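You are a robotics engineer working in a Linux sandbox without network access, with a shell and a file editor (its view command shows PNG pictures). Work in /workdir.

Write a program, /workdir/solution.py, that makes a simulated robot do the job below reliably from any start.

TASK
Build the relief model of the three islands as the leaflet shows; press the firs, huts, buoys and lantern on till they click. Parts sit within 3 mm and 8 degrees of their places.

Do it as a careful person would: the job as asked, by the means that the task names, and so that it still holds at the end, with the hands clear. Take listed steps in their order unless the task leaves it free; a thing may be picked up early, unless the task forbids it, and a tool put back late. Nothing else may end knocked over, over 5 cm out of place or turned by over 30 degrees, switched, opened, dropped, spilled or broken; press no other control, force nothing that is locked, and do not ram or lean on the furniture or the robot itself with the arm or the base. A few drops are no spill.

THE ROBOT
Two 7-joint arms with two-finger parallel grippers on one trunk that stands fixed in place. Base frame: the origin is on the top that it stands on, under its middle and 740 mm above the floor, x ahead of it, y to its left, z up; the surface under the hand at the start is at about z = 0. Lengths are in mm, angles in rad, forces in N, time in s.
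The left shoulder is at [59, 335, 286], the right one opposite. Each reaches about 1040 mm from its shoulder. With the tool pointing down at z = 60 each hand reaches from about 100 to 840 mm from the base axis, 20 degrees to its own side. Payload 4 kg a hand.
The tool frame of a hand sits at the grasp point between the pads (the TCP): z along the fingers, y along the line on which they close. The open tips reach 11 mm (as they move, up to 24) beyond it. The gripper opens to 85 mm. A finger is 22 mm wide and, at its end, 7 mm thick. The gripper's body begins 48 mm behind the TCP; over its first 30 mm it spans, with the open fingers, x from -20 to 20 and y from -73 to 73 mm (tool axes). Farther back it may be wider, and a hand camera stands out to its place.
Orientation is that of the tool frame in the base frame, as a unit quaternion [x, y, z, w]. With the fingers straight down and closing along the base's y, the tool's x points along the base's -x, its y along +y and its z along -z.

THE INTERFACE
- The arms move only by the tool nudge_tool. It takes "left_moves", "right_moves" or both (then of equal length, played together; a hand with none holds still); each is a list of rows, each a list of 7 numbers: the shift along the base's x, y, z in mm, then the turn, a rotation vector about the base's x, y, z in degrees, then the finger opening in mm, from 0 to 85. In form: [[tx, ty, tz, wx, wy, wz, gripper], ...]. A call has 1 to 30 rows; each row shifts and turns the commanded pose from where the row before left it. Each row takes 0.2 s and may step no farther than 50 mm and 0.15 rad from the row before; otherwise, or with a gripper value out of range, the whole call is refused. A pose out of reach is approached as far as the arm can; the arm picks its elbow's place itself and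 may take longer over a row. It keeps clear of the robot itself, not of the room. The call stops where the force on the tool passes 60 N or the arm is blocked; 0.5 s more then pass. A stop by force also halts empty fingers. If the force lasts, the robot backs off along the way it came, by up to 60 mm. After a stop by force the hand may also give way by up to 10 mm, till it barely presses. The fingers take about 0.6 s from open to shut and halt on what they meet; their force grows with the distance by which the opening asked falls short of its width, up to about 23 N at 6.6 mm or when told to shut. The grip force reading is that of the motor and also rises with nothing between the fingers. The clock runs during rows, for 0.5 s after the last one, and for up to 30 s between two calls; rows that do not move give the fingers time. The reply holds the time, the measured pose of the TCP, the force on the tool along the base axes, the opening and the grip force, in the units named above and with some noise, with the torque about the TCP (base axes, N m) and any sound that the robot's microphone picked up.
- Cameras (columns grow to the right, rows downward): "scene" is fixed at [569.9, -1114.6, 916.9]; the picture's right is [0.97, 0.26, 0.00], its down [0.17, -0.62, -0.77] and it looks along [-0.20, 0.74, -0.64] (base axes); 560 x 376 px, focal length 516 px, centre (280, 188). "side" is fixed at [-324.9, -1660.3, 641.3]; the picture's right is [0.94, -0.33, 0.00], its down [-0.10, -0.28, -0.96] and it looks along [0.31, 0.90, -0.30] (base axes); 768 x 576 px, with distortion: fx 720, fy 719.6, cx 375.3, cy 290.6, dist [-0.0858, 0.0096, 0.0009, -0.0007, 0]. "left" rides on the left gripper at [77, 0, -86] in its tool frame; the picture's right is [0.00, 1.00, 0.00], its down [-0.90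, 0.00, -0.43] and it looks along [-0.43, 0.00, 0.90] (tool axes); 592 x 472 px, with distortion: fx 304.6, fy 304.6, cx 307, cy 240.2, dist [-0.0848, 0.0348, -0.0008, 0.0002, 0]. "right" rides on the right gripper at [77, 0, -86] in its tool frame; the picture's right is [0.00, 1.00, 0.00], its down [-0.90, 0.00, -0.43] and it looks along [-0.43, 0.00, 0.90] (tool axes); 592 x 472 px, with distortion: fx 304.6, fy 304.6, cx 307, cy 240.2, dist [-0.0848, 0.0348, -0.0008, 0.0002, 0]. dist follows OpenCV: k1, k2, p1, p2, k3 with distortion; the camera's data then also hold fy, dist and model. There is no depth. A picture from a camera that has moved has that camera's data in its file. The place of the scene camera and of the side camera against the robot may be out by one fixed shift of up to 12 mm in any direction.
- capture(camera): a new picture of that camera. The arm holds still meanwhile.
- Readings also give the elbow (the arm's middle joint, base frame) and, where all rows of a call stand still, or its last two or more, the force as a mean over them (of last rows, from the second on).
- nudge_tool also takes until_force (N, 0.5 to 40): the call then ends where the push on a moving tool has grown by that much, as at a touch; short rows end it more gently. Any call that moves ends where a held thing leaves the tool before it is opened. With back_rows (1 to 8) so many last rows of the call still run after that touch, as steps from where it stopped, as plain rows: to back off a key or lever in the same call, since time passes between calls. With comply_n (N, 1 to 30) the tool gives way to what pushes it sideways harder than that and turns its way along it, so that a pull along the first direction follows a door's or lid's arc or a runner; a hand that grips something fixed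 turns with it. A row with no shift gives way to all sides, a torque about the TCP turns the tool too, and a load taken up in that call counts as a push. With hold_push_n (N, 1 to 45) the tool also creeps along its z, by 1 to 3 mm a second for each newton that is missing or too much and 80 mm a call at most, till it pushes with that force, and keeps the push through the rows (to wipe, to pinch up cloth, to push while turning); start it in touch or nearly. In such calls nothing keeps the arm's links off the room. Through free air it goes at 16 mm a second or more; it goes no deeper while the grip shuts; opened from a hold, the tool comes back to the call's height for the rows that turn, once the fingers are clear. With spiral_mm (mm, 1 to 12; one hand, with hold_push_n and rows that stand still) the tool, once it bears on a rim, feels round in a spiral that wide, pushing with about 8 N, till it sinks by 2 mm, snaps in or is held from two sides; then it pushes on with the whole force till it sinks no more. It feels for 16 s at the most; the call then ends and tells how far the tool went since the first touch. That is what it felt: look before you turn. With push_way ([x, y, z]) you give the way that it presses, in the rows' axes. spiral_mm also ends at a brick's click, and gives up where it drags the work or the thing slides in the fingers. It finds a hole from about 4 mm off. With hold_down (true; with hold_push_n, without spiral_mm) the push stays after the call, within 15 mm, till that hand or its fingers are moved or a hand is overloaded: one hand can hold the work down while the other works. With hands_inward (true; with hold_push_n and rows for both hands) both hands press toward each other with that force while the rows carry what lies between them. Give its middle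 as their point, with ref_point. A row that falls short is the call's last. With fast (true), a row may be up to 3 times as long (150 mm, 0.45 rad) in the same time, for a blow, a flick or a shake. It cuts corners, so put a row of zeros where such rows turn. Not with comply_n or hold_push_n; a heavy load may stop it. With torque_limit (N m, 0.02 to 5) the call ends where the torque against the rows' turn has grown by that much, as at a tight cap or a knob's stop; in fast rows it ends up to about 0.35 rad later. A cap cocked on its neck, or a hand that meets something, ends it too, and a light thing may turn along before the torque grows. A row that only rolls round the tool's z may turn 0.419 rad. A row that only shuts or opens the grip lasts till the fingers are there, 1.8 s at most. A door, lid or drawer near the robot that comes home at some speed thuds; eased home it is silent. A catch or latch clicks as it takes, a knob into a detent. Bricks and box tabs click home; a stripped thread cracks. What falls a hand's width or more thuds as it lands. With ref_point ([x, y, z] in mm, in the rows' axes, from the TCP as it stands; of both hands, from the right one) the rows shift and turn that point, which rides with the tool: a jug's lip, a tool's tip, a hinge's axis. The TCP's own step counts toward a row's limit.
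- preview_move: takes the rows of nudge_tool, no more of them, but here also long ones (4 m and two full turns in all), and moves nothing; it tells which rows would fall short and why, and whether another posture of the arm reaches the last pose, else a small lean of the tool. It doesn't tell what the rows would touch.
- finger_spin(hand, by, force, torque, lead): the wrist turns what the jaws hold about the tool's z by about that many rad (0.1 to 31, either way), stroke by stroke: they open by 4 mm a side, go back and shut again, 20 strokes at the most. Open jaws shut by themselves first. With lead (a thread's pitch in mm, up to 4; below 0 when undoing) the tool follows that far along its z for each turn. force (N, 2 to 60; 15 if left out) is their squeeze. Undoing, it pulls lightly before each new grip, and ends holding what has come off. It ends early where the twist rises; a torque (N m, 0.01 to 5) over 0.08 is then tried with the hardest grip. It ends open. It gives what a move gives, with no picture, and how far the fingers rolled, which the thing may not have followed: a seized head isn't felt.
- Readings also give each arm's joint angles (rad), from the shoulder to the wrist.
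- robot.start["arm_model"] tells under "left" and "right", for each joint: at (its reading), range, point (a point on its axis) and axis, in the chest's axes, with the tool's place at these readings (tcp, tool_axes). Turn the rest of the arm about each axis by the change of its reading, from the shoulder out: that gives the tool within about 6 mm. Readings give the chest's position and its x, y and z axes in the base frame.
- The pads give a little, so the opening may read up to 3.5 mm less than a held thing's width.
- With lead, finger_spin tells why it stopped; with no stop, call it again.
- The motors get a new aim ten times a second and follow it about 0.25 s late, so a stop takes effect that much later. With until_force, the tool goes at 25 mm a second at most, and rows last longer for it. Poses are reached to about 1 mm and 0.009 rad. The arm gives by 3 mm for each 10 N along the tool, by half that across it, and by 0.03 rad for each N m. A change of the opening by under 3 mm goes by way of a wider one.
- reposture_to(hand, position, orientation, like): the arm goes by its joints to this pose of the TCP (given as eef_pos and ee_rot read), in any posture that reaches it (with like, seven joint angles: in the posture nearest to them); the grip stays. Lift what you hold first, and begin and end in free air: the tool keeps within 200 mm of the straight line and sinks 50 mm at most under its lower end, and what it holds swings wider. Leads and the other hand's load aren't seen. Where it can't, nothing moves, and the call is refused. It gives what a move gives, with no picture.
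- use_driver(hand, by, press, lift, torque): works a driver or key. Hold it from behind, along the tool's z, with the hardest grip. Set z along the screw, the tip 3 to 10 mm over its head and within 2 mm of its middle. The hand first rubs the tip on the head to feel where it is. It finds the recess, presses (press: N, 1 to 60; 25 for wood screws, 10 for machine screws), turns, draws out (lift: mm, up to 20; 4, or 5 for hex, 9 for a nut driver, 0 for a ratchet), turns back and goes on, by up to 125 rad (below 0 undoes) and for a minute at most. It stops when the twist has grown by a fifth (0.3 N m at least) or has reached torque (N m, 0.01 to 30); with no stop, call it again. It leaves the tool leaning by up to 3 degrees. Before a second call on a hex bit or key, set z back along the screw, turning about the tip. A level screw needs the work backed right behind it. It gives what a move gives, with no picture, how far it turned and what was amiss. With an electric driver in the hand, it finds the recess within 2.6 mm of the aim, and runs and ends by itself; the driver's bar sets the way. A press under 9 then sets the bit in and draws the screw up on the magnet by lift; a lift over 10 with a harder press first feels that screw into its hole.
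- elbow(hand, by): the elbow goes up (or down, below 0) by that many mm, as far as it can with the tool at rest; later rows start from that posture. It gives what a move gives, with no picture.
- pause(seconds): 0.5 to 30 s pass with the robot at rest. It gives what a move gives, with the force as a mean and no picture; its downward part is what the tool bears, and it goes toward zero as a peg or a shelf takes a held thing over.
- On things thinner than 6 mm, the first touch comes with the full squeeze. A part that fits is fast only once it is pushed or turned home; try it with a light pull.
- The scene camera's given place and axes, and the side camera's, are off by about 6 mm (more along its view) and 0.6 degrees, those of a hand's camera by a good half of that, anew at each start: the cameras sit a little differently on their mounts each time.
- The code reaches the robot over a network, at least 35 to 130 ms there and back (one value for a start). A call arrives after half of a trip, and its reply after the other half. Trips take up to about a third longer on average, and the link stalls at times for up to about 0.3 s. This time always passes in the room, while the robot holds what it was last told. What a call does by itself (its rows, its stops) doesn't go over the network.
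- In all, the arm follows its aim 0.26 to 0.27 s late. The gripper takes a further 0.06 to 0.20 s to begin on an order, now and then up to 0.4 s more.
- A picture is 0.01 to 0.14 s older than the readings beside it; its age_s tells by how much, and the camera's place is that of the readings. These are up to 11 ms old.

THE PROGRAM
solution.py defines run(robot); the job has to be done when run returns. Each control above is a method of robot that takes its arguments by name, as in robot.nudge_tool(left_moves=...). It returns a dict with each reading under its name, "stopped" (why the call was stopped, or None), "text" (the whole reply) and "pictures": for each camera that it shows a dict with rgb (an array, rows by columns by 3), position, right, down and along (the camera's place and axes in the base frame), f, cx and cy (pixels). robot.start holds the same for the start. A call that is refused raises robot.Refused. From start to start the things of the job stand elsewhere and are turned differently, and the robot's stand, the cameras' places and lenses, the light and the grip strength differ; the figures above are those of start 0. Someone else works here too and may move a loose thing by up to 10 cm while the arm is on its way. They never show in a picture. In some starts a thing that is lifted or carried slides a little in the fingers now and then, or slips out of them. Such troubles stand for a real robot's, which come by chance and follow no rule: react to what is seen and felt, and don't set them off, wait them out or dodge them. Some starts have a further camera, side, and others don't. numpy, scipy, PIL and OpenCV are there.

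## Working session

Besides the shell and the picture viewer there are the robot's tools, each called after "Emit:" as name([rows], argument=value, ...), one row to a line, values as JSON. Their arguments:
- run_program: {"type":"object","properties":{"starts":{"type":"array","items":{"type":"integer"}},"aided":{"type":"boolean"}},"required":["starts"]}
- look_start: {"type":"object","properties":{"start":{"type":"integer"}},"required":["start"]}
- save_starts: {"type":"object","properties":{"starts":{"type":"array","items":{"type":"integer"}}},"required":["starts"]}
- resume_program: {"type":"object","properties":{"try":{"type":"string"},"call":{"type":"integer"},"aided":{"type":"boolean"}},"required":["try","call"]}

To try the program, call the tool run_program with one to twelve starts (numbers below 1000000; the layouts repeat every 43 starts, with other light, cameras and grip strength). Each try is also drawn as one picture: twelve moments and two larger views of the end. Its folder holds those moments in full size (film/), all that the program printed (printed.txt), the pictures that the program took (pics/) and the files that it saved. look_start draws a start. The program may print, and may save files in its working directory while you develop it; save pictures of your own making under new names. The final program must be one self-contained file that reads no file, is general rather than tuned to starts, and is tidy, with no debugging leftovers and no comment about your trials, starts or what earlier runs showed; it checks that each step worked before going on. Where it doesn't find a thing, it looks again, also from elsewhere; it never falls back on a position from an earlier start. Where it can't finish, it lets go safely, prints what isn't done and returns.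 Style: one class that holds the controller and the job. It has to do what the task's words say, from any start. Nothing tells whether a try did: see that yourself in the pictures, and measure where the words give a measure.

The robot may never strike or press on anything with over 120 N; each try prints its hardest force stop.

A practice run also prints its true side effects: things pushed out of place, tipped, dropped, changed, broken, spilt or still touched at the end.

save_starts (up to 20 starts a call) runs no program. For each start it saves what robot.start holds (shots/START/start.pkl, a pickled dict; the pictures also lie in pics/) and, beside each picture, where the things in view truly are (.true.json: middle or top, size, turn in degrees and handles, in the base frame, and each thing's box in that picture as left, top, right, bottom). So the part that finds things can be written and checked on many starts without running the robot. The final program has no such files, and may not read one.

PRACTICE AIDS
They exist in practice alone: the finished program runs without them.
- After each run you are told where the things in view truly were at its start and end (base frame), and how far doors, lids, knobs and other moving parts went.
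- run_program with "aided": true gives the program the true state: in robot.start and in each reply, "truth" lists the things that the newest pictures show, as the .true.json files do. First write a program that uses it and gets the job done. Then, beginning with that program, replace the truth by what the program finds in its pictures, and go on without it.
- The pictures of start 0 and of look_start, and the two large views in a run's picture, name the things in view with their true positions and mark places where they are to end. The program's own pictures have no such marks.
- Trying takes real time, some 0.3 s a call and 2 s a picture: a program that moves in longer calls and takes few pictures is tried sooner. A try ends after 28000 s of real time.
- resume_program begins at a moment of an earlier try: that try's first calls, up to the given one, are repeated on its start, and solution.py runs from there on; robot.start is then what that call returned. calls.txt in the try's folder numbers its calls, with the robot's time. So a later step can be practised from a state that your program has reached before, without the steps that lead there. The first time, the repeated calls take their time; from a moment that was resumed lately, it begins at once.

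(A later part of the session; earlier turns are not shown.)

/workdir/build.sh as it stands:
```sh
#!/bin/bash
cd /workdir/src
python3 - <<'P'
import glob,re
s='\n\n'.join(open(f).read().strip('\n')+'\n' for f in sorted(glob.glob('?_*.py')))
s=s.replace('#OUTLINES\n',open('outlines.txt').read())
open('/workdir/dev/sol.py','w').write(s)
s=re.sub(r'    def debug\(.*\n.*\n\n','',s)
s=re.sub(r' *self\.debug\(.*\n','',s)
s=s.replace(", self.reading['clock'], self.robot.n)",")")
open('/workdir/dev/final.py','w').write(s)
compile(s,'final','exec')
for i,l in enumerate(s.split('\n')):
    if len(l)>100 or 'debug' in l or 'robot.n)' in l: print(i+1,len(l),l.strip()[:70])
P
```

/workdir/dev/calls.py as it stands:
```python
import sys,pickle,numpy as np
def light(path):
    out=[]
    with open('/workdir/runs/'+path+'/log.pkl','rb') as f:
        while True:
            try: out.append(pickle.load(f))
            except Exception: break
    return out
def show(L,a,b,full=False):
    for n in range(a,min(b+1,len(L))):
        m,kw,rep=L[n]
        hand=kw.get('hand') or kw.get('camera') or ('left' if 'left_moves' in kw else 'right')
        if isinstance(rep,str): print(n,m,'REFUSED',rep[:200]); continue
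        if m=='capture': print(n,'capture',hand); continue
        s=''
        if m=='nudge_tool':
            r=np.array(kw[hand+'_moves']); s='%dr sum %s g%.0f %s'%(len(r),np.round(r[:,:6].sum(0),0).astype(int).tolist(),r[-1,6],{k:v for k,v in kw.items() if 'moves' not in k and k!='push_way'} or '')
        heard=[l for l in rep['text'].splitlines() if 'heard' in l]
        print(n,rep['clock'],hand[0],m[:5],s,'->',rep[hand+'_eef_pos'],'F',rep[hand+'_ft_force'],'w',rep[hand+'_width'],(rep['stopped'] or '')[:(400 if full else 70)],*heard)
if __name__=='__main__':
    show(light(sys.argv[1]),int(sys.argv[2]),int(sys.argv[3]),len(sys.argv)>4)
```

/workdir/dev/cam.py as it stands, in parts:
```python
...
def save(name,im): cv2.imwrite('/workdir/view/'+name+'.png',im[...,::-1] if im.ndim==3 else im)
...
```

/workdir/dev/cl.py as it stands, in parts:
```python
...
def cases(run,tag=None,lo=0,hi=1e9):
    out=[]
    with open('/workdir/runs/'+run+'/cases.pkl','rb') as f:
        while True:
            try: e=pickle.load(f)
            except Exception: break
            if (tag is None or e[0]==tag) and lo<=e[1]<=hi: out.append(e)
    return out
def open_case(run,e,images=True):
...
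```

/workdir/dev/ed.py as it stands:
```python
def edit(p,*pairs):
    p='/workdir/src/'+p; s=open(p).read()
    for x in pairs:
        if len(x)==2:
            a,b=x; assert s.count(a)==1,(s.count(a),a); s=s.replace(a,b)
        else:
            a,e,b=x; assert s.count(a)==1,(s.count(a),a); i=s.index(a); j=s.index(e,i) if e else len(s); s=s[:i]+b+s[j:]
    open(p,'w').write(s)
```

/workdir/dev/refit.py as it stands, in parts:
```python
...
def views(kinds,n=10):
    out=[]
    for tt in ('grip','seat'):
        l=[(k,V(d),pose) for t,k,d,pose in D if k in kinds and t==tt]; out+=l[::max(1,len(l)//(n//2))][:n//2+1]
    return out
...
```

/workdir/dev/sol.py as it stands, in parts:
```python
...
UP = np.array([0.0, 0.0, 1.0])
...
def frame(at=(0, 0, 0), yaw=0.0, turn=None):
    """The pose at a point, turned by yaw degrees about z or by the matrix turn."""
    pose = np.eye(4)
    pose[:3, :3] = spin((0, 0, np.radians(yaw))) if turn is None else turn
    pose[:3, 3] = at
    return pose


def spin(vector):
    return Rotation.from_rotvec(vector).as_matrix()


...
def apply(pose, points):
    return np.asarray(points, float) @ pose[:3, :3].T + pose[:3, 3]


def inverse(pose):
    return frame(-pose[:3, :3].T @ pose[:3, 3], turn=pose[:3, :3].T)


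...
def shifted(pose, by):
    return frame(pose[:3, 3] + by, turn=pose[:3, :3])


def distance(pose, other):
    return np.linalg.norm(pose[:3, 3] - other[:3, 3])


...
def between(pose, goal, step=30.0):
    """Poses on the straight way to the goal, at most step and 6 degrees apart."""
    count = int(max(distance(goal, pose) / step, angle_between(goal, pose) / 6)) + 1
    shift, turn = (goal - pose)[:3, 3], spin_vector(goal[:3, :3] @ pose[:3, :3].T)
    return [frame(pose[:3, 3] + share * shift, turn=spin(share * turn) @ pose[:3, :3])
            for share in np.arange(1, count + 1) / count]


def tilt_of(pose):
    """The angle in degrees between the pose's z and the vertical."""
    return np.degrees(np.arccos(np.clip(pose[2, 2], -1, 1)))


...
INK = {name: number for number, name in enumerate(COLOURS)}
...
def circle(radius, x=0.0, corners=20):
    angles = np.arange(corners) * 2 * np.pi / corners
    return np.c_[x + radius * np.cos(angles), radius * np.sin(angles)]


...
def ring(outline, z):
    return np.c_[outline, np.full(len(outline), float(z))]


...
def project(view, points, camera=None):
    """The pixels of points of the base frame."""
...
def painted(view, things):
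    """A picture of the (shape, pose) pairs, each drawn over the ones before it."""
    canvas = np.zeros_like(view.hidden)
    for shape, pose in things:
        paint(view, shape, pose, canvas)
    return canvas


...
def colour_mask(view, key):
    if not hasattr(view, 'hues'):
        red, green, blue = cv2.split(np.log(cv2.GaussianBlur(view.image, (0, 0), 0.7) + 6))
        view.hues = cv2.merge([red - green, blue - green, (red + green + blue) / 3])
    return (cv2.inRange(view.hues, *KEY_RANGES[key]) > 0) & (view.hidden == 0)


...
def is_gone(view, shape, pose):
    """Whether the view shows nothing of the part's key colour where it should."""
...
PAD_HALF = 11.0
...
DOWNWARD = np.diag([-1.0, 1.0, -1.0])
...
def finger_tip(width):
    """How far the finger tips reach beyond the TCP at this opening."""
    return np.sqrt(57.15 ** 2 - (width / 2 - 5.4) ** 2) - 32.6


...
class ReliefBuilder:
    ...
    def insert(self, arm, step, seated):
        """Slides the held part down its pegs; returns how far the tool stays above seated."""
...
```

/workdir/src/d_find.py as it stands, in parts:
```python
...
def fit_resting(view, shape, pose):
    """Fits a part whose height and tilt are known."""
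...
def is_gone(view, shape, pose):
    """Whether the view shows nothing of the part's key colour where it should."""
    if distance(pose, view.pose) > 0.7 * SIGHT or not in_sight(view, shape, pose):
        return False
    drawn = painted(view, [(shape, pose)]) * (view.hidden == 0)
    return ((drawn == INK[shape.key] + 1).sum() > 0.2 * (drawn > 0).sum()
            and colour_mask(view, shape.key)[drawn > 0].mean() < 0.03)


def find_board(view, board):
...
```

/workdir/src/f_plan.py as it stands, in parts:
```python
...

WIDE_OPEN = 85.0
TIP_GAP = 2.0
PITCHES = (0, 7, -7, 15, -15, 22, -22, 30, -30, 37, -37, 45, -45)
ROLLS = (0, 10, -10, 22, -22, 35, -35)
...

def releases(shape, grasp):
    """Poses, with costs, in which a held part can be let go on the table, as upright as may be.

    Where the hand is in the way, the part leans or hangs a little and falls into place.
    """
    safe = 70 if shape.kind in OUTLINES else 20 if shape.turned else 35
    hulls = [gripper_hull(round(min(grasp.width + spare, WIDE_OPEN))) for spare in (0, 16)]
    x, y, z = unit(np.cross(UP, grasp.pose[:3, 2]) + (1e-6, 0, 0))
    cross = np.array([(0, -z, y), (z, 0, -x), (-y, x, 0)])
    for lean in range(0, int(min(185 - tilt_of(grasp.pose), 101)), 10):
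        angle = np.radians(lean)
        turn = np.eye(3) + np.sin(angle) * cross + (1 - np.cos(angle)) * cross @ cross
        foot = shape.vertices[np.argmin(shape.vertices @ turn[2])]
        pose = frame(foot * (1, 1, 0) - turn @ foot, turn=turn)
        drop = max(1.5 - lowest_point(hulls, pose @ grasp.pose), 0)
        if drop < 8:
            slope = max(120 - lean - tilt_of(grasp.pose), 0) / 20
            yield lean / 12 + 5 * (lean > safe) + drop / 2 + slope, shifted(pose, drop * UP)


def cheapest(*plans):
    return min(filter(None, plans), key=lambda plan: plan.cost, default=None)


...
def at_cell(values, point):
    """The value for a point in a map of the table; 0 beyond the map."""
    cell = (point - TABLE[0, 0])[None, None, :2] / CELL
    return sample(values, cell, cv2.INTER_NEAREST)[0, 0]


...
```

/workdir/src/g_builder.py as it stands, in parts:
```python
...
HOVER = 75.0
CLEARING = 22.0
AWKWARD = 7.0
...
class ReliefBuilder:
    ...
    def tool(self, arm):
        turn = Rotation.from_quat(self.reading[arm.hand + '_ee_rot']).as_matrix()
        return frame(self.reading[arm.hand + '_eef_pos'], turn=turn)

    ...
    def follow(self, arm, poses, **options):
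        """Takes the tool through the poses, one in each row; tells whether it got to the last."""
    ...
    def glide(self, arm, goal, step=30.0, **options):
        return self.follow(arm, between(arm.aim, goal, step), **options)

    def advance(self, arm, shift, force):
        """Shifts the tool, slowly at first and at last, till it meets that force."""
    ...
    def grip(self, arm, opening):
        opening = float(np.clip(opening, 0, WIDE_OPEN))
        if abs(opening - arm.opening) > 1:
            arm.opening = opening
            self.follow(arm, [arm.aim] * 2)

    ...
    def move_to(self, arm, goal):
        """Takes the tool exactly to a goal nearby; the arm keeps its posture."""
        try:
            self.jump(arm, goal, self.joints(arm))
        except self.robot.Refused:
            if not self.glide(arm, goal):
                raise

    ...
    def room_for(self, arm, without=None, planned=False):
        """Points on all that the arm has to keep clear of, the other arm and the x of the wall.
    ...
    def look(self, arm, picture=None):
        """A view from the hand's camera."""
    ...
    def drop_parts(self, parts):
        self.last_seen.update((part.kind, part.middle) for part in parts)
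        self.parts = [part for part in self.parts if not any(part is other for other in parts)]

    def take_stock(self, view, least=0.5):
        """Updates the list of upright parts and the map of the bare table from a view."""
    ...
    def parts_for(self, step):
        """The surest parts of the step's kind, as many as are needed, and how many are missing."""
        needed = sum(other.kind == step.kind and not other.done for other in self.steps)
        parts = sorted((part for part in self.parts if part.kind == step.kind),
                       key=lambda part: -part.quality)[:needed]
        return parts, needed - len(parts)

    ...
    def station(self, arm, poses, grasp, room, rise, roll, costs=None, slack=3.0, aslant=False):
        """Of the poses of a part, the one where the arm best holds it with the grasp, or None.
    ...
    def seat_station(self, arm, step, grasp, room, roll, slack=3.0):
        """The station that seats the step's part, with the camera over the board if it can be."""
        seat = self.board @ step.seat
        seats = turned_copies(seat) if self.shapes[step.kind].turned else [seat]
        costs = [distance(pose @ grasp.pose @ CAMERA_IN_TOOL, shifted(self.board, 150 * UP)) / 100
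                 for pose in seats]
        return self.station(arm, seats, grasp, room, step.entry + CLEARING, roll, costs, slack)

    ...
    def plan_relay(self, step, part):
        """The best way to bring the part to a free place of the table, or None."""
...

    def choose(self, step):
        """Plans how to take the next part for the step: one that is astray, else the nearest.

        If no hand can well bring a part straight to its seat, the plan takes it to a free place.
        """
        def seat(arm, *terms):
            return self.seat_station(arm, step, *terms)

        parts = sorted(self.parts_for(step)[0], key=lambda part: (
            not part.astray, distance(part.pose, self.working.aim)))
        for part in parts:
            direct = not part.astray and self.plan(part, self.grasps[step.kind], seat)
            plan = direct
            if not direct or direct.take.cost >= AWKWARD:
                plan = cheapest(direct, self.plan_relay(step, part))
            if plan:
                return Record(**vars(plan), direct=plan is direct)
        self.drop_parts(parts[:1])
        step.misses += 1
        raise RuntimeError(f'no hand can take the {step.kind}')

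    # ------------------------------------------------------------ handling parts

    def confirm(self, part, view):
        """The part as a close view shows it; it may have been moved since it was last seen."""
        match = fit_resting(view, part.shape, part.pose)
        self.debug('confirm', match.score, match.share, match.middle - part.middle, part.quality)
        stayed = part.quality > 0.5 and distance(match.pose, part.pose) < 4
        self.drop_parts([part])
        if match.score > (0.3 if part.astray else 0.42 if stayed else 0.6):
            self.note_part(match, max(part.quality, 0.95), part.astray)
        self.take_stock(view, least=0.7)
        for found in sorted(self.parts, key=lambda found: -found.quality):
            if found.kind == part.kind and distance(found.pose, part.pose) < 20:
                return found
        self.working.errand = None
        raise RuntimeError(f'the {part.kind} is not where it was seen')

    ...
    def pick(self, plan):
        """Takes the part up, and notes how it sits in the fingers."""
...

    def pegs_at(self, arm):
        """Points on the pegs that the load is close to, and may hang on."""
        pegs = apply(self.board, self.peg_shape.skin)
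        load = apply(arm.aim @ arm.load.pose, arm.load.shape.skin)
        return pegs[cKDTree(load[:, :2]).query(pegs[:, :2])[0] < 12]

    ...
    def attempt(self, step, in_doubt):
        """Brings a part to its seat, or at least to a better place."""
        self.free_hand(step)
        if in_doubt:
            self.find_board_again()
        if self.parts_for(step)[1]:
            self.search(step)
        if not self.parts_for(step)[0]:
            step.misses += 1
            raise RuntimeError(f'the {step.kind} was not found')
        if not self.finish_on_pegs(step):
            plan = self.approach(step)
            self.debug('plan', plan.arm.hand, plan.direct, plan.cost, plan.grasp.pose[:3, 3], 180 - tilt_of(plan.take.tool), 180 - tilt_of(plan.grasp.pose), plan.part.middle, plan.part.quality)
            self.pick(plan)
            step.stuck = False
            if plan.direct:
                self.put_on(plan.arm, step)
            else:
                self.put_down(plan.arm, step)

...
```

```bash
cd /workdir/dev; grep -H Setback ../runs/022_*/trace.txt | cut -c9-; echo; awk '/STEP hut/{f=1} /STEP yellow/{f=0} f' ../runs/022_start35/trace.txt; echo; awk '/STEP long meadow/{f=1} /STEP oval meadow/{f=0} f' ../runs/022_start38/trace.txt
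```

```text
022_start34/trace.txt:Setback: the fingers did not close on the fir. 609.6 282
022_start35/trace.txt:Setback: the hut left the fingers. 646.2 302
022_start35/trace.txt:Setback: the hut is not where it was seen. 707.1 316
022_start35/trace.txt:Setback: the hut is not where it was seen. 757.1 328
022_start35/trace.txt:Setback: the hut is not where it was seen. 808.1 340
022_start35/trace.txt:Setback: the hut is not where it was seen. 871.6 356
022_start35/trace.txt:Setback: the hut is not where it was seen. 921.5 368
022_start35/trace.txt:Setback: the hut is not where it was seen. 970.0 380
022_start35/trace.txt:Setback: the hut is not where it was seen. 1017.7 392
022_start35/trace.txt:Setback: the hut is not where it was seen. 1081.2 404
022_start35/trace.txt:Setback: the hut is not where it was seen. 1159.7 420
022_start35/trace.txt:Setback: the hut is not where it was seen. 1223.3 432
022_start35/trace.txt:Setback: the hut is not where it was seen. 1280.3 444
022_start35/trace.txt:Setback: the hut is not where it was seen. 1328.3 456
022_start35/trace.txt:Setback: the hut is not where it was seen. 1376.0 468
022_start38/trace.txt:Setback: the fingers met something beside the oval sand. 134.9 49
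022_start38/trace.txt:Setback: the long meadow left the fingers. 287.7 108
022_start38/trace.txt:Setback: no hand can take the long meadow. 294.4 113
022_start38/trace.txt:Setback: no hand can take the long meadow. 313.6 115
022_start38/trace.txt:Setback: no hand can take the long meadow. 332.2 117
022_start46/trace.txt:Setback: the fingers did not close on the orange boat. 933.0 424
022_start53/trace.txt:Setback: the fingers did not close on the fir. 579.3 274
022_start73/trace.txt:Setback: the round meadow left the fingers. 352.6 148
022_start73/trace.txt:Setback: the fingers did not close on the round rock. 425.7 180
022_start73/trace.txt:Setback: the board is not where it was. 868.5 394

    STEP hut 629.30 294
    confirm 0.73 1.00 [ 0.4 -2.1  0. ] 0.75
    plan left True 2.14 [-3.7  0.  28. ] 15.00 15.00 [133.4 502.3  13.4] 0.95
    pick [-0.7 -0.2 -0. ] -1.50
Setback: the hut left the fingers. 646.2 302
    examine [239.3 483.8  18. ] 0.75 1.00 [240.6 481.4   9.9] 131.05
    confirm 0.86 1.00 [ 0.4  0.1 -0. ] 1.00
Setback: the hut is not where it was seen. 707.1 316
    examine [239.6 482.4  18. ] 0.76 1.00 [240.8 481.6  10.1] 130.18
    confirm 0.82 1.00 [ 0.3  0.3 -0. ] 1.00
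Setback: the hut is not where it was seen. 757.1 328
    examine [239.6 482.2  18. ] 0.78 1.00 [240.7 481.6   9.9] 130.09
    confirm 0.80 1.00 [ 0.4  0.3 -0. ] 1.00
Setback: the hut is not where it was seen. 808.1 340
    board 0.94 0.30 [ 0.3 -0. ] 0.05
    examine [239.7 483.5  18. ] 0.75 1.00 [240.7 481.4   9.9] 130.88
    confirm 0.86 1.00 [ 0.3  0.1 -0. ] 1.00
Setback: the hut is not where it was seen. 871.6 356
    examine [239.8 482.3  18. ] 0.76 1.00 [240.6 481.7  10.1] 129.67
    confirm 0.77 1.00 [ 0.5  0.3 -0. ] 1.00
Setback: the hut is not where it was seen. 921.5 368
    examine [239.7 482.3  18. ] 0.80 1.00 [240.8 481.5   9.8] 130.39
    confirm 0.81 1.00 [ 0.4  0.2 -0. ] 1.00
Setback: the hut is not where it was seen. 970.0 380
    examine [239.5 482.1  18. ] 0.79 1.00 [240.7 481.5   9.9] 130.31
    confirm 0.71 1.00 [ 0.4 -0.  -0. ] 1.00
Setback: the hut is not where it was seen. 1017.7 392
    examine [240.  482.1  18. ] 0.77 1.00 [240.7 481.6  10.4] 130.05
    confirm 0.84 1.00 [ 0.5  0.2 -0. ] 1.00
Setback: the hut is not where it was seen. 1081.2 404
    board 0.94 0.29 [0. 0.] 0.02
    examine [239.7 483.1  18. ] 0.77 1.00 [240.7 481.5  10.2] 131.10
    confirm 0.69 1.00 [ 0.3  0.3 -0. ] 1.00
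Setback: the hut is not where it was seen. 1159.7 420
    examine [239.6 482.4  18. ] 0.74 1.00 [240.7 481.5  10.2] 130.24
    confirm 0.78 1.00 [ 0.3  0.4 -0. ] 1.00
Setback: the hut is not where it was seen. 1223.3 432
    examine [239.8 482.3  18. ] 0.75 1.00 [240.9 481.6  10.3] 130.36
    confirm 0.65 1.00 [ 0.1  0.5 -0. ] 1.00
Setback: the hut is not where it was seen. 1280.3 444
    examine [239.8 482.3  18. ] 0.79 1.00 [240.9 481.6  10. ] 130.32
    confirm 0.69 1.00 [ 0.2 -0.1 -0. ] 1.00
Setback: the hut is not where it was seen. 1328.3 456
    examine [239.9 482.7  18. ] 0.79 1.00 [240.7 481.6   9.8] 130.20
    confirm 0.84 1.00 [ 0.3 -0.2 -0. ] 1.00
Setback: the hut is not where it was seen. 1376.0 468
    STEP hut 1376.00 468

    STEP long meadow 267.90 100
    confirm 0.90 1.00 [-0.8 -0.1 -0. ] 0.82
    plan left True 1.32 [17.8  1.3 23.9] 0.00 0.00 [ 467.5 -121.     5.5] 0.95
    pick [ 0.9 -0.5 -0.3] 0.19
Setback: the long meadow left the fingers. 287.7 108
    board 0.90 0.34 [ 0.6 -0.6] -0.10
Setback: no hand can take the long meadow. 294.4 113
Setback: no hand can take the long meadow. 313.6 115
Setback: no hand can take the long meadow. 332.2 117
```

View /workdir/runs/022_start35/film.png

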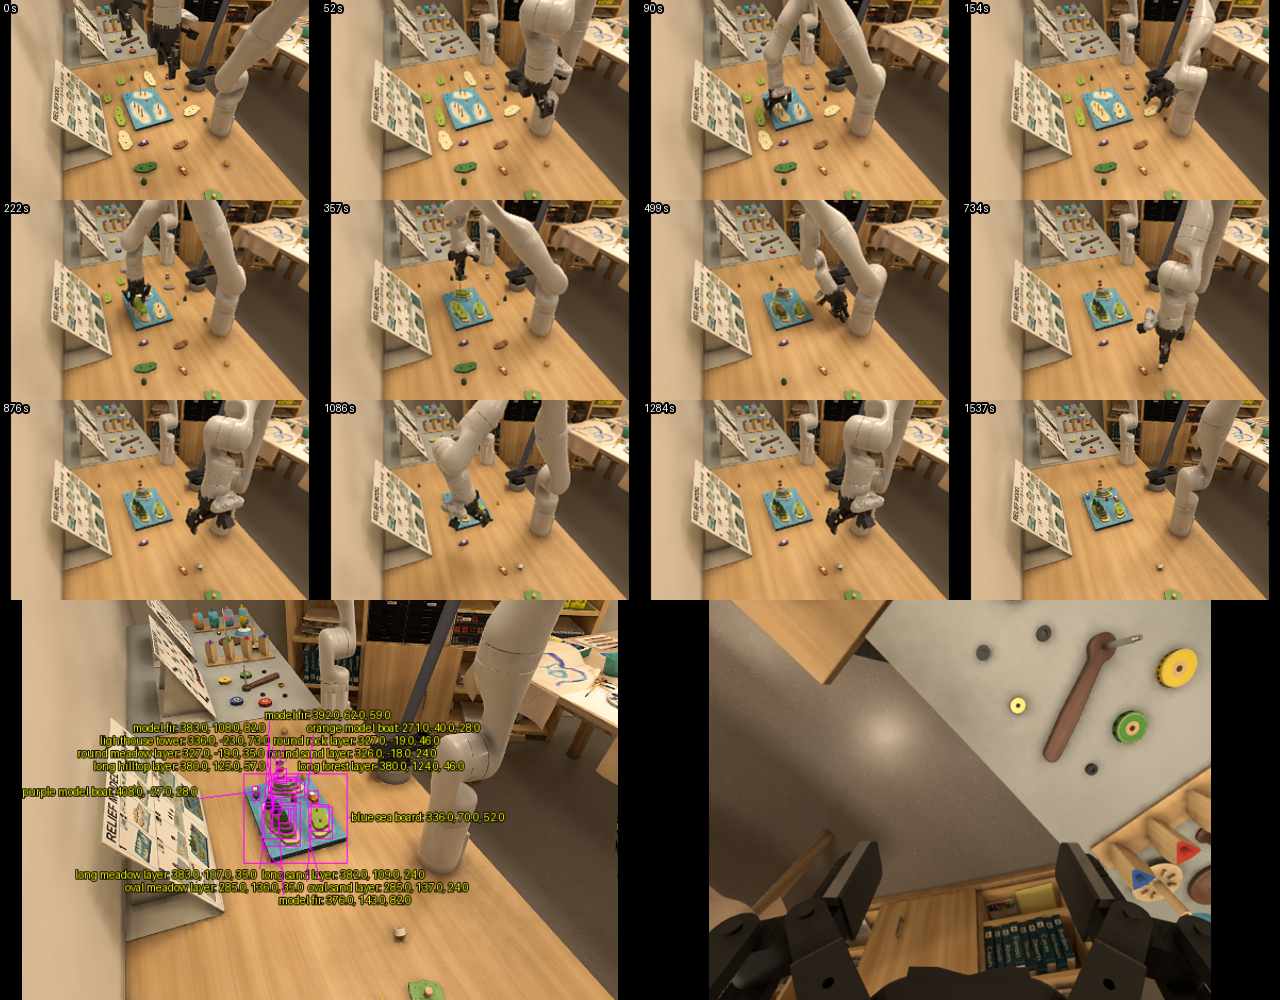

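View /workdir/runs/022_start38/film.png

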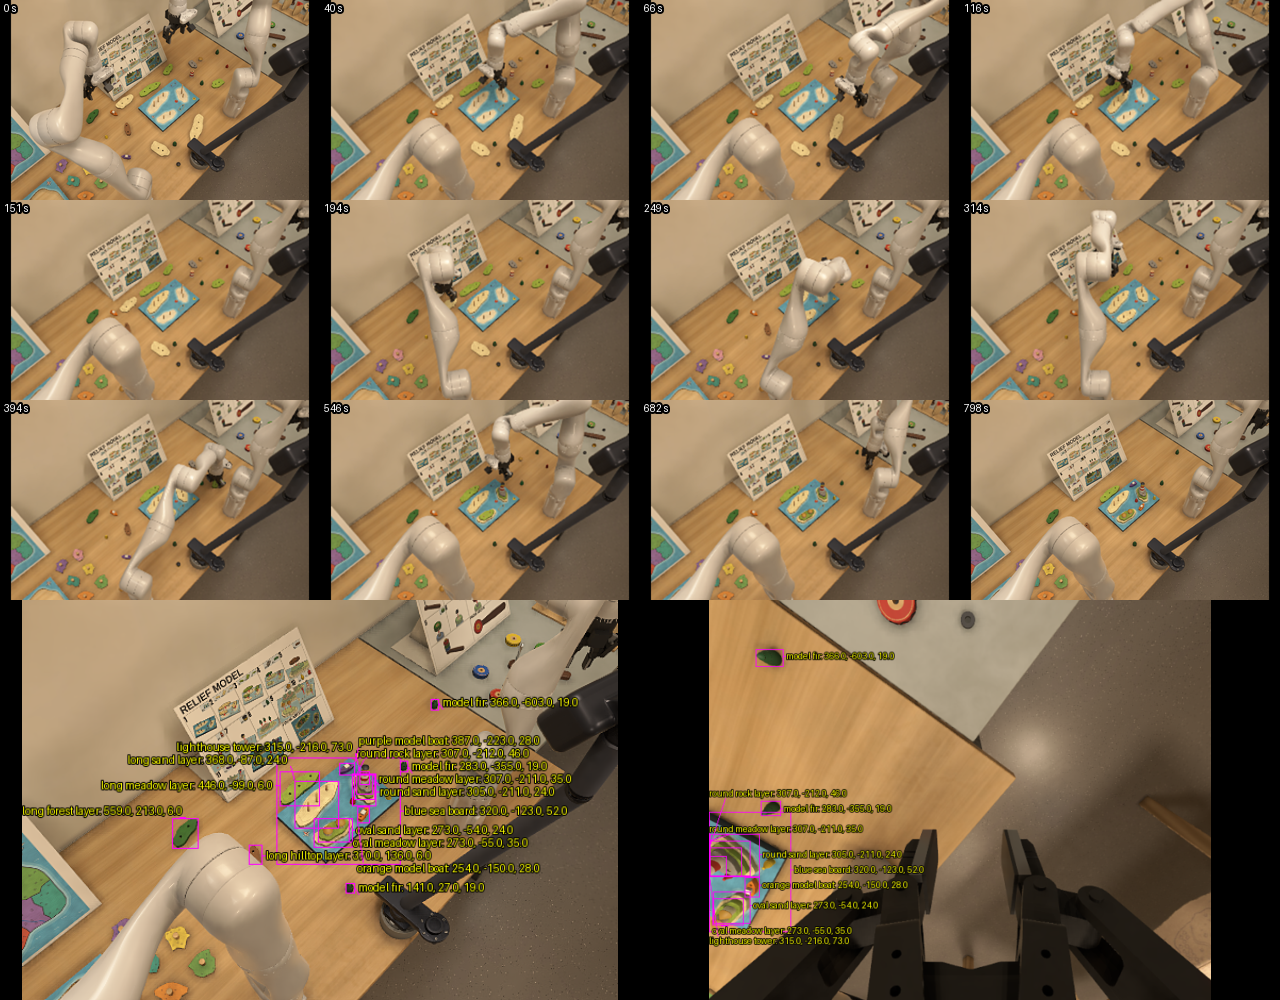

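```bash
cd /workdir/dev; cat cl.py; cat > x1.py <<'E'
from cl import *
run='022_start35'
b,d=open_case(run,cases(run,'confirm',316,316)[0]); v=d['views'][0]; p=d['part']
drawn=painted(v,[(p.shape,p.pose)])*(v.hidden==0)
print(is_gone(v,p.shape,p.pose),(drawn==INK['thatch']+1).sum(),(drawn>0).sum(),colour_mask(v,'thatch')[drawn>0].mean())
print(np.median(v.image[drawn==INK['thatch']+1],0))
a=v.image.clip(0,255).astype(np.uint8)
run='022_start38'
b,d=open_case(run,cases(run,'stock',113,113)[0]); v=d['views'][0]
save('a',np.hstack([a,v.image.clip(0,255).astype(np.uint8)]))
E
python3 x1.py; python3 calls.py 022_start38 104 118
```

```text
"""case loader: cases(run, tag) -> list of (tag,call,bytes); open_case(run,entry) -> (builder, record)"""
from vt import *
import sol,io,functools
from calls import light
SH={k:make_part(k) for k in dict.fromkeys(s[0] for s in STEPS)}; BS,PS=make_board()
@functools.lru_cache(None)
def GR(): return {k:make_grasps(s) for k,s in SH.items()}
@functools.lru_cache(2)
def LOG(run): return light(run)
def cases(run,tag=None,lo=0,hi=1e9):
    out=[]
    with open('/workdir/runs/'+run+'/cases.pkl','rb') as f:
        while True:
            try: e=pickle.load(f)
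            except Exception: break
            if (tag is None or e[0]==tag) and lo<=e[1]<=hi: out.append(e)
    return out
def open_case(run,e,images=True):
    class U(pickle.Unpickler):
        def persistent_load(s,p):
            if p[0]=='shape': return SH.get(p[1],BS)
            v=Record(**p[1])
            if images:
                rep=LOG(run)[v.n][2]; pic=rep['pictures'][v.hand]
                rgb=cv2.imdecode(pic['rgb'],1) if pic['rgb'].ndim<3 else pic['rgb']
                v.image=(rgb*v.gain).astype(np.float32); v.hidden=np.zeros(v.image.shape[:2],np.uint8); hide_fingers(v,v.tool,v.width)
            return v
    d=U(io.BytesIO(e[2])).load()
    b=sol.ReliefBuilder.__new__(sol.ReliefBuilder); vars(b).update(d.pop('state')); b.debug=lambda *a:None
    b.shapes=SH; b.board_shape,b.peg_shape=BS,PS; b.setbacks=(RuntimeError,); b.grasps=GR(); b.unknown=None
    b.bare=np.unpackbits(b.bare)[:TABLE[...,0].size].reshape(TABLE.shape[:2]).astype(bool)
    old=b.steps; b.steps=[make_step(*s) for s in STEPS]
    for s,o in zip(b.steps,old): s.done=o.done
    return b,Record(**d)
def cropv(v,pt,r,out=250):
    c=project(v,np.array(pt,float)); size=r*v.focal[0]/np.linalg.norm(v.pose[:3,3]-pt); z=out/2/size
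    A=np.array([[z,0,-(c[0]-size)*z],[0,z,-(c[1]-size)*z]])
    return cv2.warpAffine(np.clip(v.image,0,255).astype(np.uint8),A,(out,out),flags=cv2.INTER_CUBIC)
104 278.3 l repos  -> [468.5, -120.9, 38.8] F [0.5, -0.8, 0.3] w 60.8 
105 280.7 l nudge 9r sum [0, 0, -15, 0, 0, 0] g61 {'until_force': 4} -> [469.9, -121.6, 23.3] F [-0.7, 0.3, -0.5] w 60.8 
106 282.1 l nudge 2r sum [0, 0, 0, 0, 0, 0] g0  -> [470.0, -121.7, 23.6] F [-0.6, 0.2, -0.4] w 45.1 
107 284.5 l nudge 9r sum [0, 0, 12, 0, 0, 0] g0 {'until_force': 10} -> [469.7, -121.5, 35.5] F [0.4, -1.1, -0.6] w 45.1 
108 287.7 l nudge 11r sum [-100, 34, 81, 0, 0, 15] g0  -> [387.9, -97.4, 116.3] F [-0.4, -0.1, 0.0] w 0.0 stopped in row 9 (left hand): the held thing left the tool; the comman
109 288.9 l nudge 2r sum [0, 0, 0, 0, 0, 0] g9  -> [388.3, -97.3, 116.3] F [0.2, 0.5, 0.4] w 9.8 
110 291.3 l nudge 9r sum [0, 0, 10, 0, 0, 0] g9 {'until_force': 10} -> [388.9, -97.8, 126.1] F [0.1, 0.4, -0.1] w 9.8 
111 292.9 l nudge 2r sum [0, 0, 0, 0, 0, 0] g85  -> [388.9, -97.9, 126.3] F [-0.3, -0.1, -1.3] w 84.7 
112 294.4 l repos  -> [387.9, -83.9, 227.8] F [0.7, -0.5, 0.1] w 84.7 
113 capture left
114 313.6 l repos  -> [446.0, -84.5, 226.9] F [0.5, 0.4, -0.3] w 84.7 
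115 capture left
116 332.2 l repos  -> [445.7, -84.6, 227.3] F [-0.8, -0.3, -0.4] w 84.7 
117 capture left
118 352.1 l nudge 2r sum [0, 0, 0, 0, 0, 0] g56  -> [445.7, -84.6, 227.3] F [-0.2, -0.5, 0.6] w 56.2 Traceback (most recent call last):
  File "/workdir/dev/x1.py", line 3, in <module>
    b,d=open_case(run,cases(run,'confirm',316,316)[0]); v=d['views'][0]; p=d['part']
                                                          ~^^^^^^^^^
TypeError: 'types.SimpleNamespace' object is not subscriptable
```

View /workdir/view/a.png

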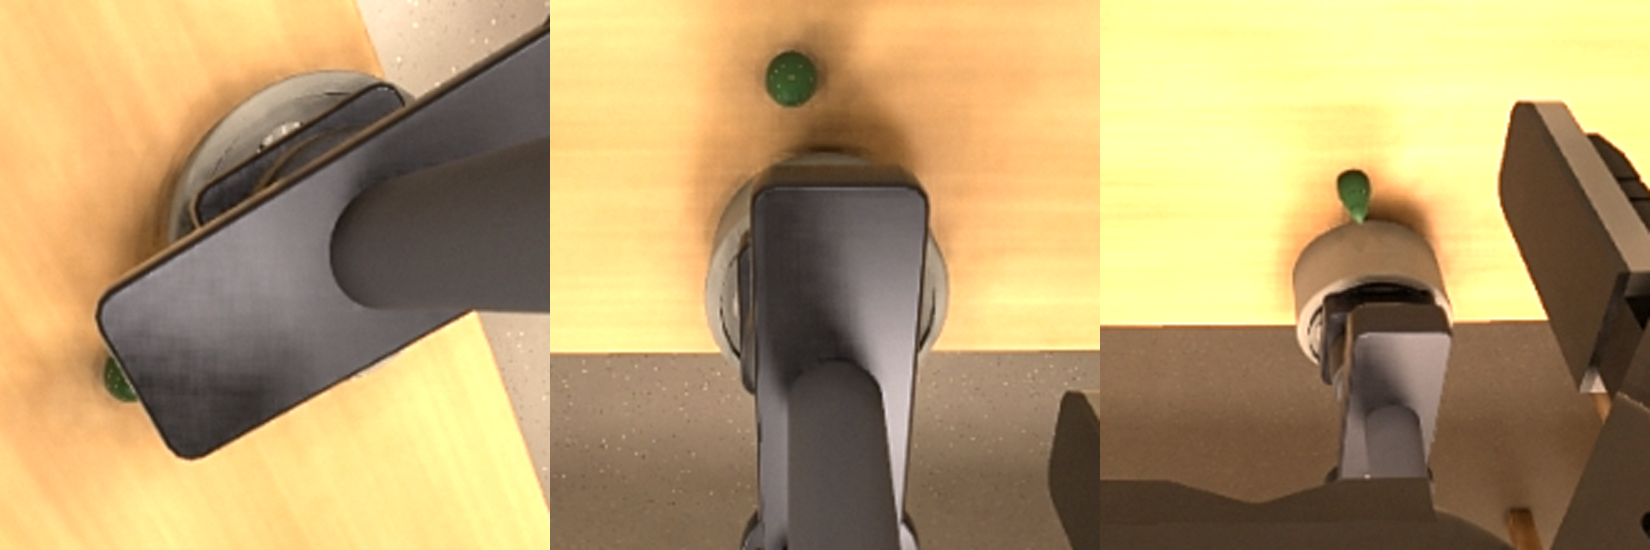

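```bash
cd /workdir/dev; sed -i "s/d\['views'\]/d.views/g; s/d\['part'\]/d.part/" x1.py; python3 x1.py
```

```text
True 650 1741 0.013210798391728892
[81.61 50.91 15.67]
```

View /workdir/view/a.png

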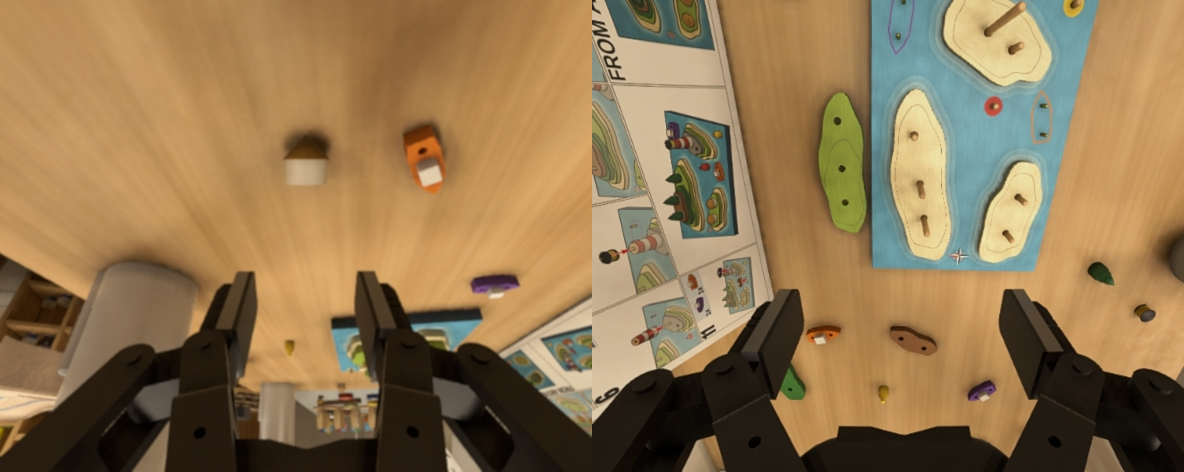

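```bash
cd /workdir/dev; python3 - <<'P'
from ed import edit
edit('d_find.py',
('"""Whether the view shows nothing of the part\'s key colour where it should."""','"""Whether the view shows neither the part\'s key colour nor its edges where it should."""'),
("""            and colour_mask(view, shape.key)[drawn > 0].mean() < 0.03)
""","""            and colour_mask(view, shape.key)[drawn > 0].mean() < 0.03
            and fit_resting(view, shape, pose).score < 0.4)
"""))
edit('f_plan.py',
("def releases(shape, grasp):","""def touches(shape, pose):
    \"\"\"The ways to set the tips of the nearly shut fingers on top of a part, given as grasps.\"\"\"
    top = apply(pose, shape.middle)
    top[2] = apply(pose, shape.vertices)[:, 2].max()
    for lean, yaw in product((0, 15, -15, 30, -30), range(0, 360, 30)):
        turn = frame(yaw=yaw)[:3, :3] @ spin((0, np.radians(lean), 0)) @ DOWNWARD
        tip = turn @ (-PAD_HALF * np.sign(turn[2, 0].round(2)), 0, finger_tip(NEARLY_SHUT))
        yield Record(pose=inverse(pose) @ frame(top - tip, turn=turn), width=NEARLY_SHUT,
                     cost=abs(lean) / 10, outlook=abs(lean) / 10)


def releases(shape, grasp):"""),
("WIDE_OPEN = 85.0\n","WIDE_OPEN = 85.0\nNEARLY_SHUT = 6.0\n"))
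edit('g_builder.py',
("    def choose(self, step):","    # ------------------------------------------------------------ handling parts",'''    def plan_slide(self, part):
        """The best way to slide the part out into the open, or None."""
        def crowding(pose):
            gaps = things.query(apply(pose, part.shape.skin), distance_upper_bound=40)[0]
            return np.mean(np.sort(np.maximum(35 - gaps, 0))[-len(gaps) // 4:]) / 2

        def slide(arm, grasp, room, roll):
            return self.station(arm, poses, grasp, room, CLEARING, roll, costs)

        things = cKDTree(self.room_for(self.working, part).by_y.T)
        now, poses, costs = crowding(part.pose), [], []
        for way, length in product(ring(circle(1), 0), (20, 35, 50)):
            pose = shifted(part.pose, length * way)
            passed = [crowding(each) for each in between(part.pose, pose, 8)]
            if max(passed) < now + 1 and at_cell(self.bare.view(np.uint8), part.middle + length * way):
                poses.append(pose)
                costs.append(passed[-1] + length / 50)
        return self.plan(part, list(touches(part.shape, part.pose)), slide)

    def choose(self, step):
        """Plans how to take the next part for the step: one that is astray, else the nearest.

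        If no hand can well bring a part straight to its seat, the plan takes it to a free place.
        If the fingers have no room beside it, the plan slides it into the open.
        """
        def seat(arm, *terms):
            return self.seat_station(arm, step, *terms)

        parts = sorted(self.parts_for(step)[0], key=lambda part: (
            not part.astray, distance(part.pose, self.working.aim)))
        for part in parts:
            direct = not part.astray and self.plan(part, self.grasps[step.kind], seat)
            plan = direct
            if not direct or direct.take.cost >= AWKWARD:
                plan = cheapest(direct, self.plan_relay(step, part))
            if plan:
                return Record(**vars(plan), purpose='seat' if plan is direct else 'relay')
            plan = self.plan_slide(part)
            if plan:
                return Record(**vars(plan), purpose='slide')
        self.drop_parts(parts[:1])
        step.misses += 1
        raise RuntimeError(f'no hand can take the {step.kind}')

'''),
("""        self.working.errand = None
        raise RuntimeError(f'the {part.kind} is not where it was seen')""","""        if is_gone(view, part.shape, part.pose):
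            self.working.errand = None
        raise RuntimeError(f'the {part.kind} is not where it was seen')"""),
("    def pegs_at(self, arm):",'''    def slide(self, plan):
        """Draws the part along, with the finger tips pressing lightly on its top."""
        arm = plan.arm
        self.grip(arm, NEARLY_SHUT)
        self.move_to(arm, shifted(plan.take.tool, 12 * UP))
        self.drop_parts([plan.part])
        if not self.advance(arm, -18 * UP, 2):
            goal = shifted(arm.aim, (plan.put.tool - plan.take.tool)[:3, 3] * (1, 1, 0))
            self.follow(arm, between(arm.aim, goal, 3), hold_push_n=3, push_way=[0, 0, -1])
            arm.aim = self.tool(arm)
        self.glide(arm, shifted(arm.aim, HOVER * UP), step=15)
        self.grip(arm, WIDE_OPEN)
        self.take_stock(self.look(arm))

    def pegs_at(self, arm):'''),
("""plan.arm.hand, plan.direct, plan.cost""","""plan.arm.hand, plan.purpose, plan.cost"""),
("""            self.pick(plan)
            step.stuck = False
            if plan.direct:
""","""            if plan.purpose == 'slide':
                return self.slide(plan)
            self.pick(plan)
            step.stuck = False
            if plan.purpose == 'seat':
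"""))
P
cd ..; ./build.sh; cd dev; cat > x2.py <<'E'
from cl import *
run='022_start38'
b,d=open_case(run,cases(run,'choose',113,113)[0])
t=time.time(); p=b.choose(b.steps[d.step]); print(time.time()-t,p.purpose,p.arm.hand,p.cost,p.take.tool[:3,3],p.put.tool[:3,3],tilt_of(p.take.tool),p.part.middle)
E
python3 x2.py
```

```text
1911 103 if max(passed) < now + 1 and at_cell(self.bare.view(np.uint8), part.mi
18.955167531967163 slide right 1.937773522703567 [445.98 -98.49  35.5 ] [479.26 -87.68  35.5 ] 179.99999914622634 [445.98 -98.49   5.5 ]
```

```bash
cd /workdir; cat > solution.py <<'E'
import sys; sys.path.insert(0,'/workdir/dev'); import sol,devrun
def run(robot): devrun.run(robot,inject={},resume=('022_start38',113))
E
sed -n 110,116p runs/022_start38/calls.txt | cut -c1-200
```

```text
110 291.3 s nudge_tool
111 292.9 s nudge_tool
112 294.4 s reposture_to
113 294.5 s capture
114 313.6 s reposture_to
115 313.7 s capture
116 332.2 s reposture_to
```

Emit:
resume_program(try="022_start38", call=113)

```text
start 38: the program ran to its end; ended at 1049 s after 344 calls; force stops 0; side effects: none; picture: runs/023_start38/film.png
truly, at the start (base frame, mm): blue sea board middle [320.0, -123.0, 52.0], turned -92.0 degrees; long sand layer middle [118.0, -116.0, 6.0], turned 117.0 degrees; long meadow layer middle [468.0, -122.0, 6.0], turned -96.0 degrees; long forest layer middle [559.0, 213.0, 6.0], turned -73.0 degrees; long hilltop layer middle [370.0, 136.0, 6.0], turned -30.0 degrees; round sand layer middle [172.0, 97.0, 6.0], turned 11.0 degrees; round meadow layer middle [219.0, -417.0, 6.0], turned -102.0 degrees; round rock layer middle [411.0, -426.0, 6.0], turned -13.0 degrees; oval sand layer middle [503.0, 33.0, 6.0], turned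 -90.0 degrees; oval meadow layer middle [489.0, -294.0, 6.0], turned -72.0 degrees; lighthouse tower middle [362.0, -359.0, 22.0], turned -149.0 degrees; orange model boat middle [489.0, 123.0, 10.0], turned -167.0 degrees; purple model boat middle [263.0, 241.0, 10.0], turned 39.0 degrees; model fir middle [366.0, -603.0, 19.0], turned 18.0 degrees; model fir middle [141.0, 27.0, 19.0], turned 63.0 degrees; model fir middle [283.0, -355.0, 19.0], turned -174.0 degrees
truly, at the end (base frame, mm): blue sea board middle [319.0, -123.0, 52.0], turned -92.0 degrees; long sand layer middle [367.0, -86.0, 24.0], turned -82.0 degrees; long meadow layer middle [368.0, -87.0, 35.0], turned -82.0 degrees; long forest layer middle [365.0, -70.0, 46.0], turned -82.0 degrees; long hilltop layer middle [365.0, -69.0, 57.0], turned -82.0 degrees; round sand layer middle [305.0, -210.0, 24.0], turned -30.0 degrees; round meadow layer middle [306.0, -210.0, 35.0], turned -30.0 degrees; round rock layer middle [306.0, -211.0, 46.0], turned -29.0 degrees; oval sand layer middle [271.0, -53.0, 24.0], turned -100.0 degrees; oval meadow layer middle [272.0, -54.0, 35.0], turned -100.0 degrees; lighthouse tower middle [314.0, -215.0, 73.0], turned 53.0 degrees; orange model boat middle [253.0, -149.0, 28.0], turned -80.0 degrees; purple model boat middle [386.0, -222.0, 28.0], turned 80.0 degrees; model fir middle [362.0, -51.0, 82.0], turned 164.0 degrees; model fir middle [367.0, -87.0, 82.0], turned 118.0 degrees; model fir middle [374.0, -133.0, 59.0], turned -95.0 degrees
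2 setbacks; The model is built. real 1078 cpu 102
```

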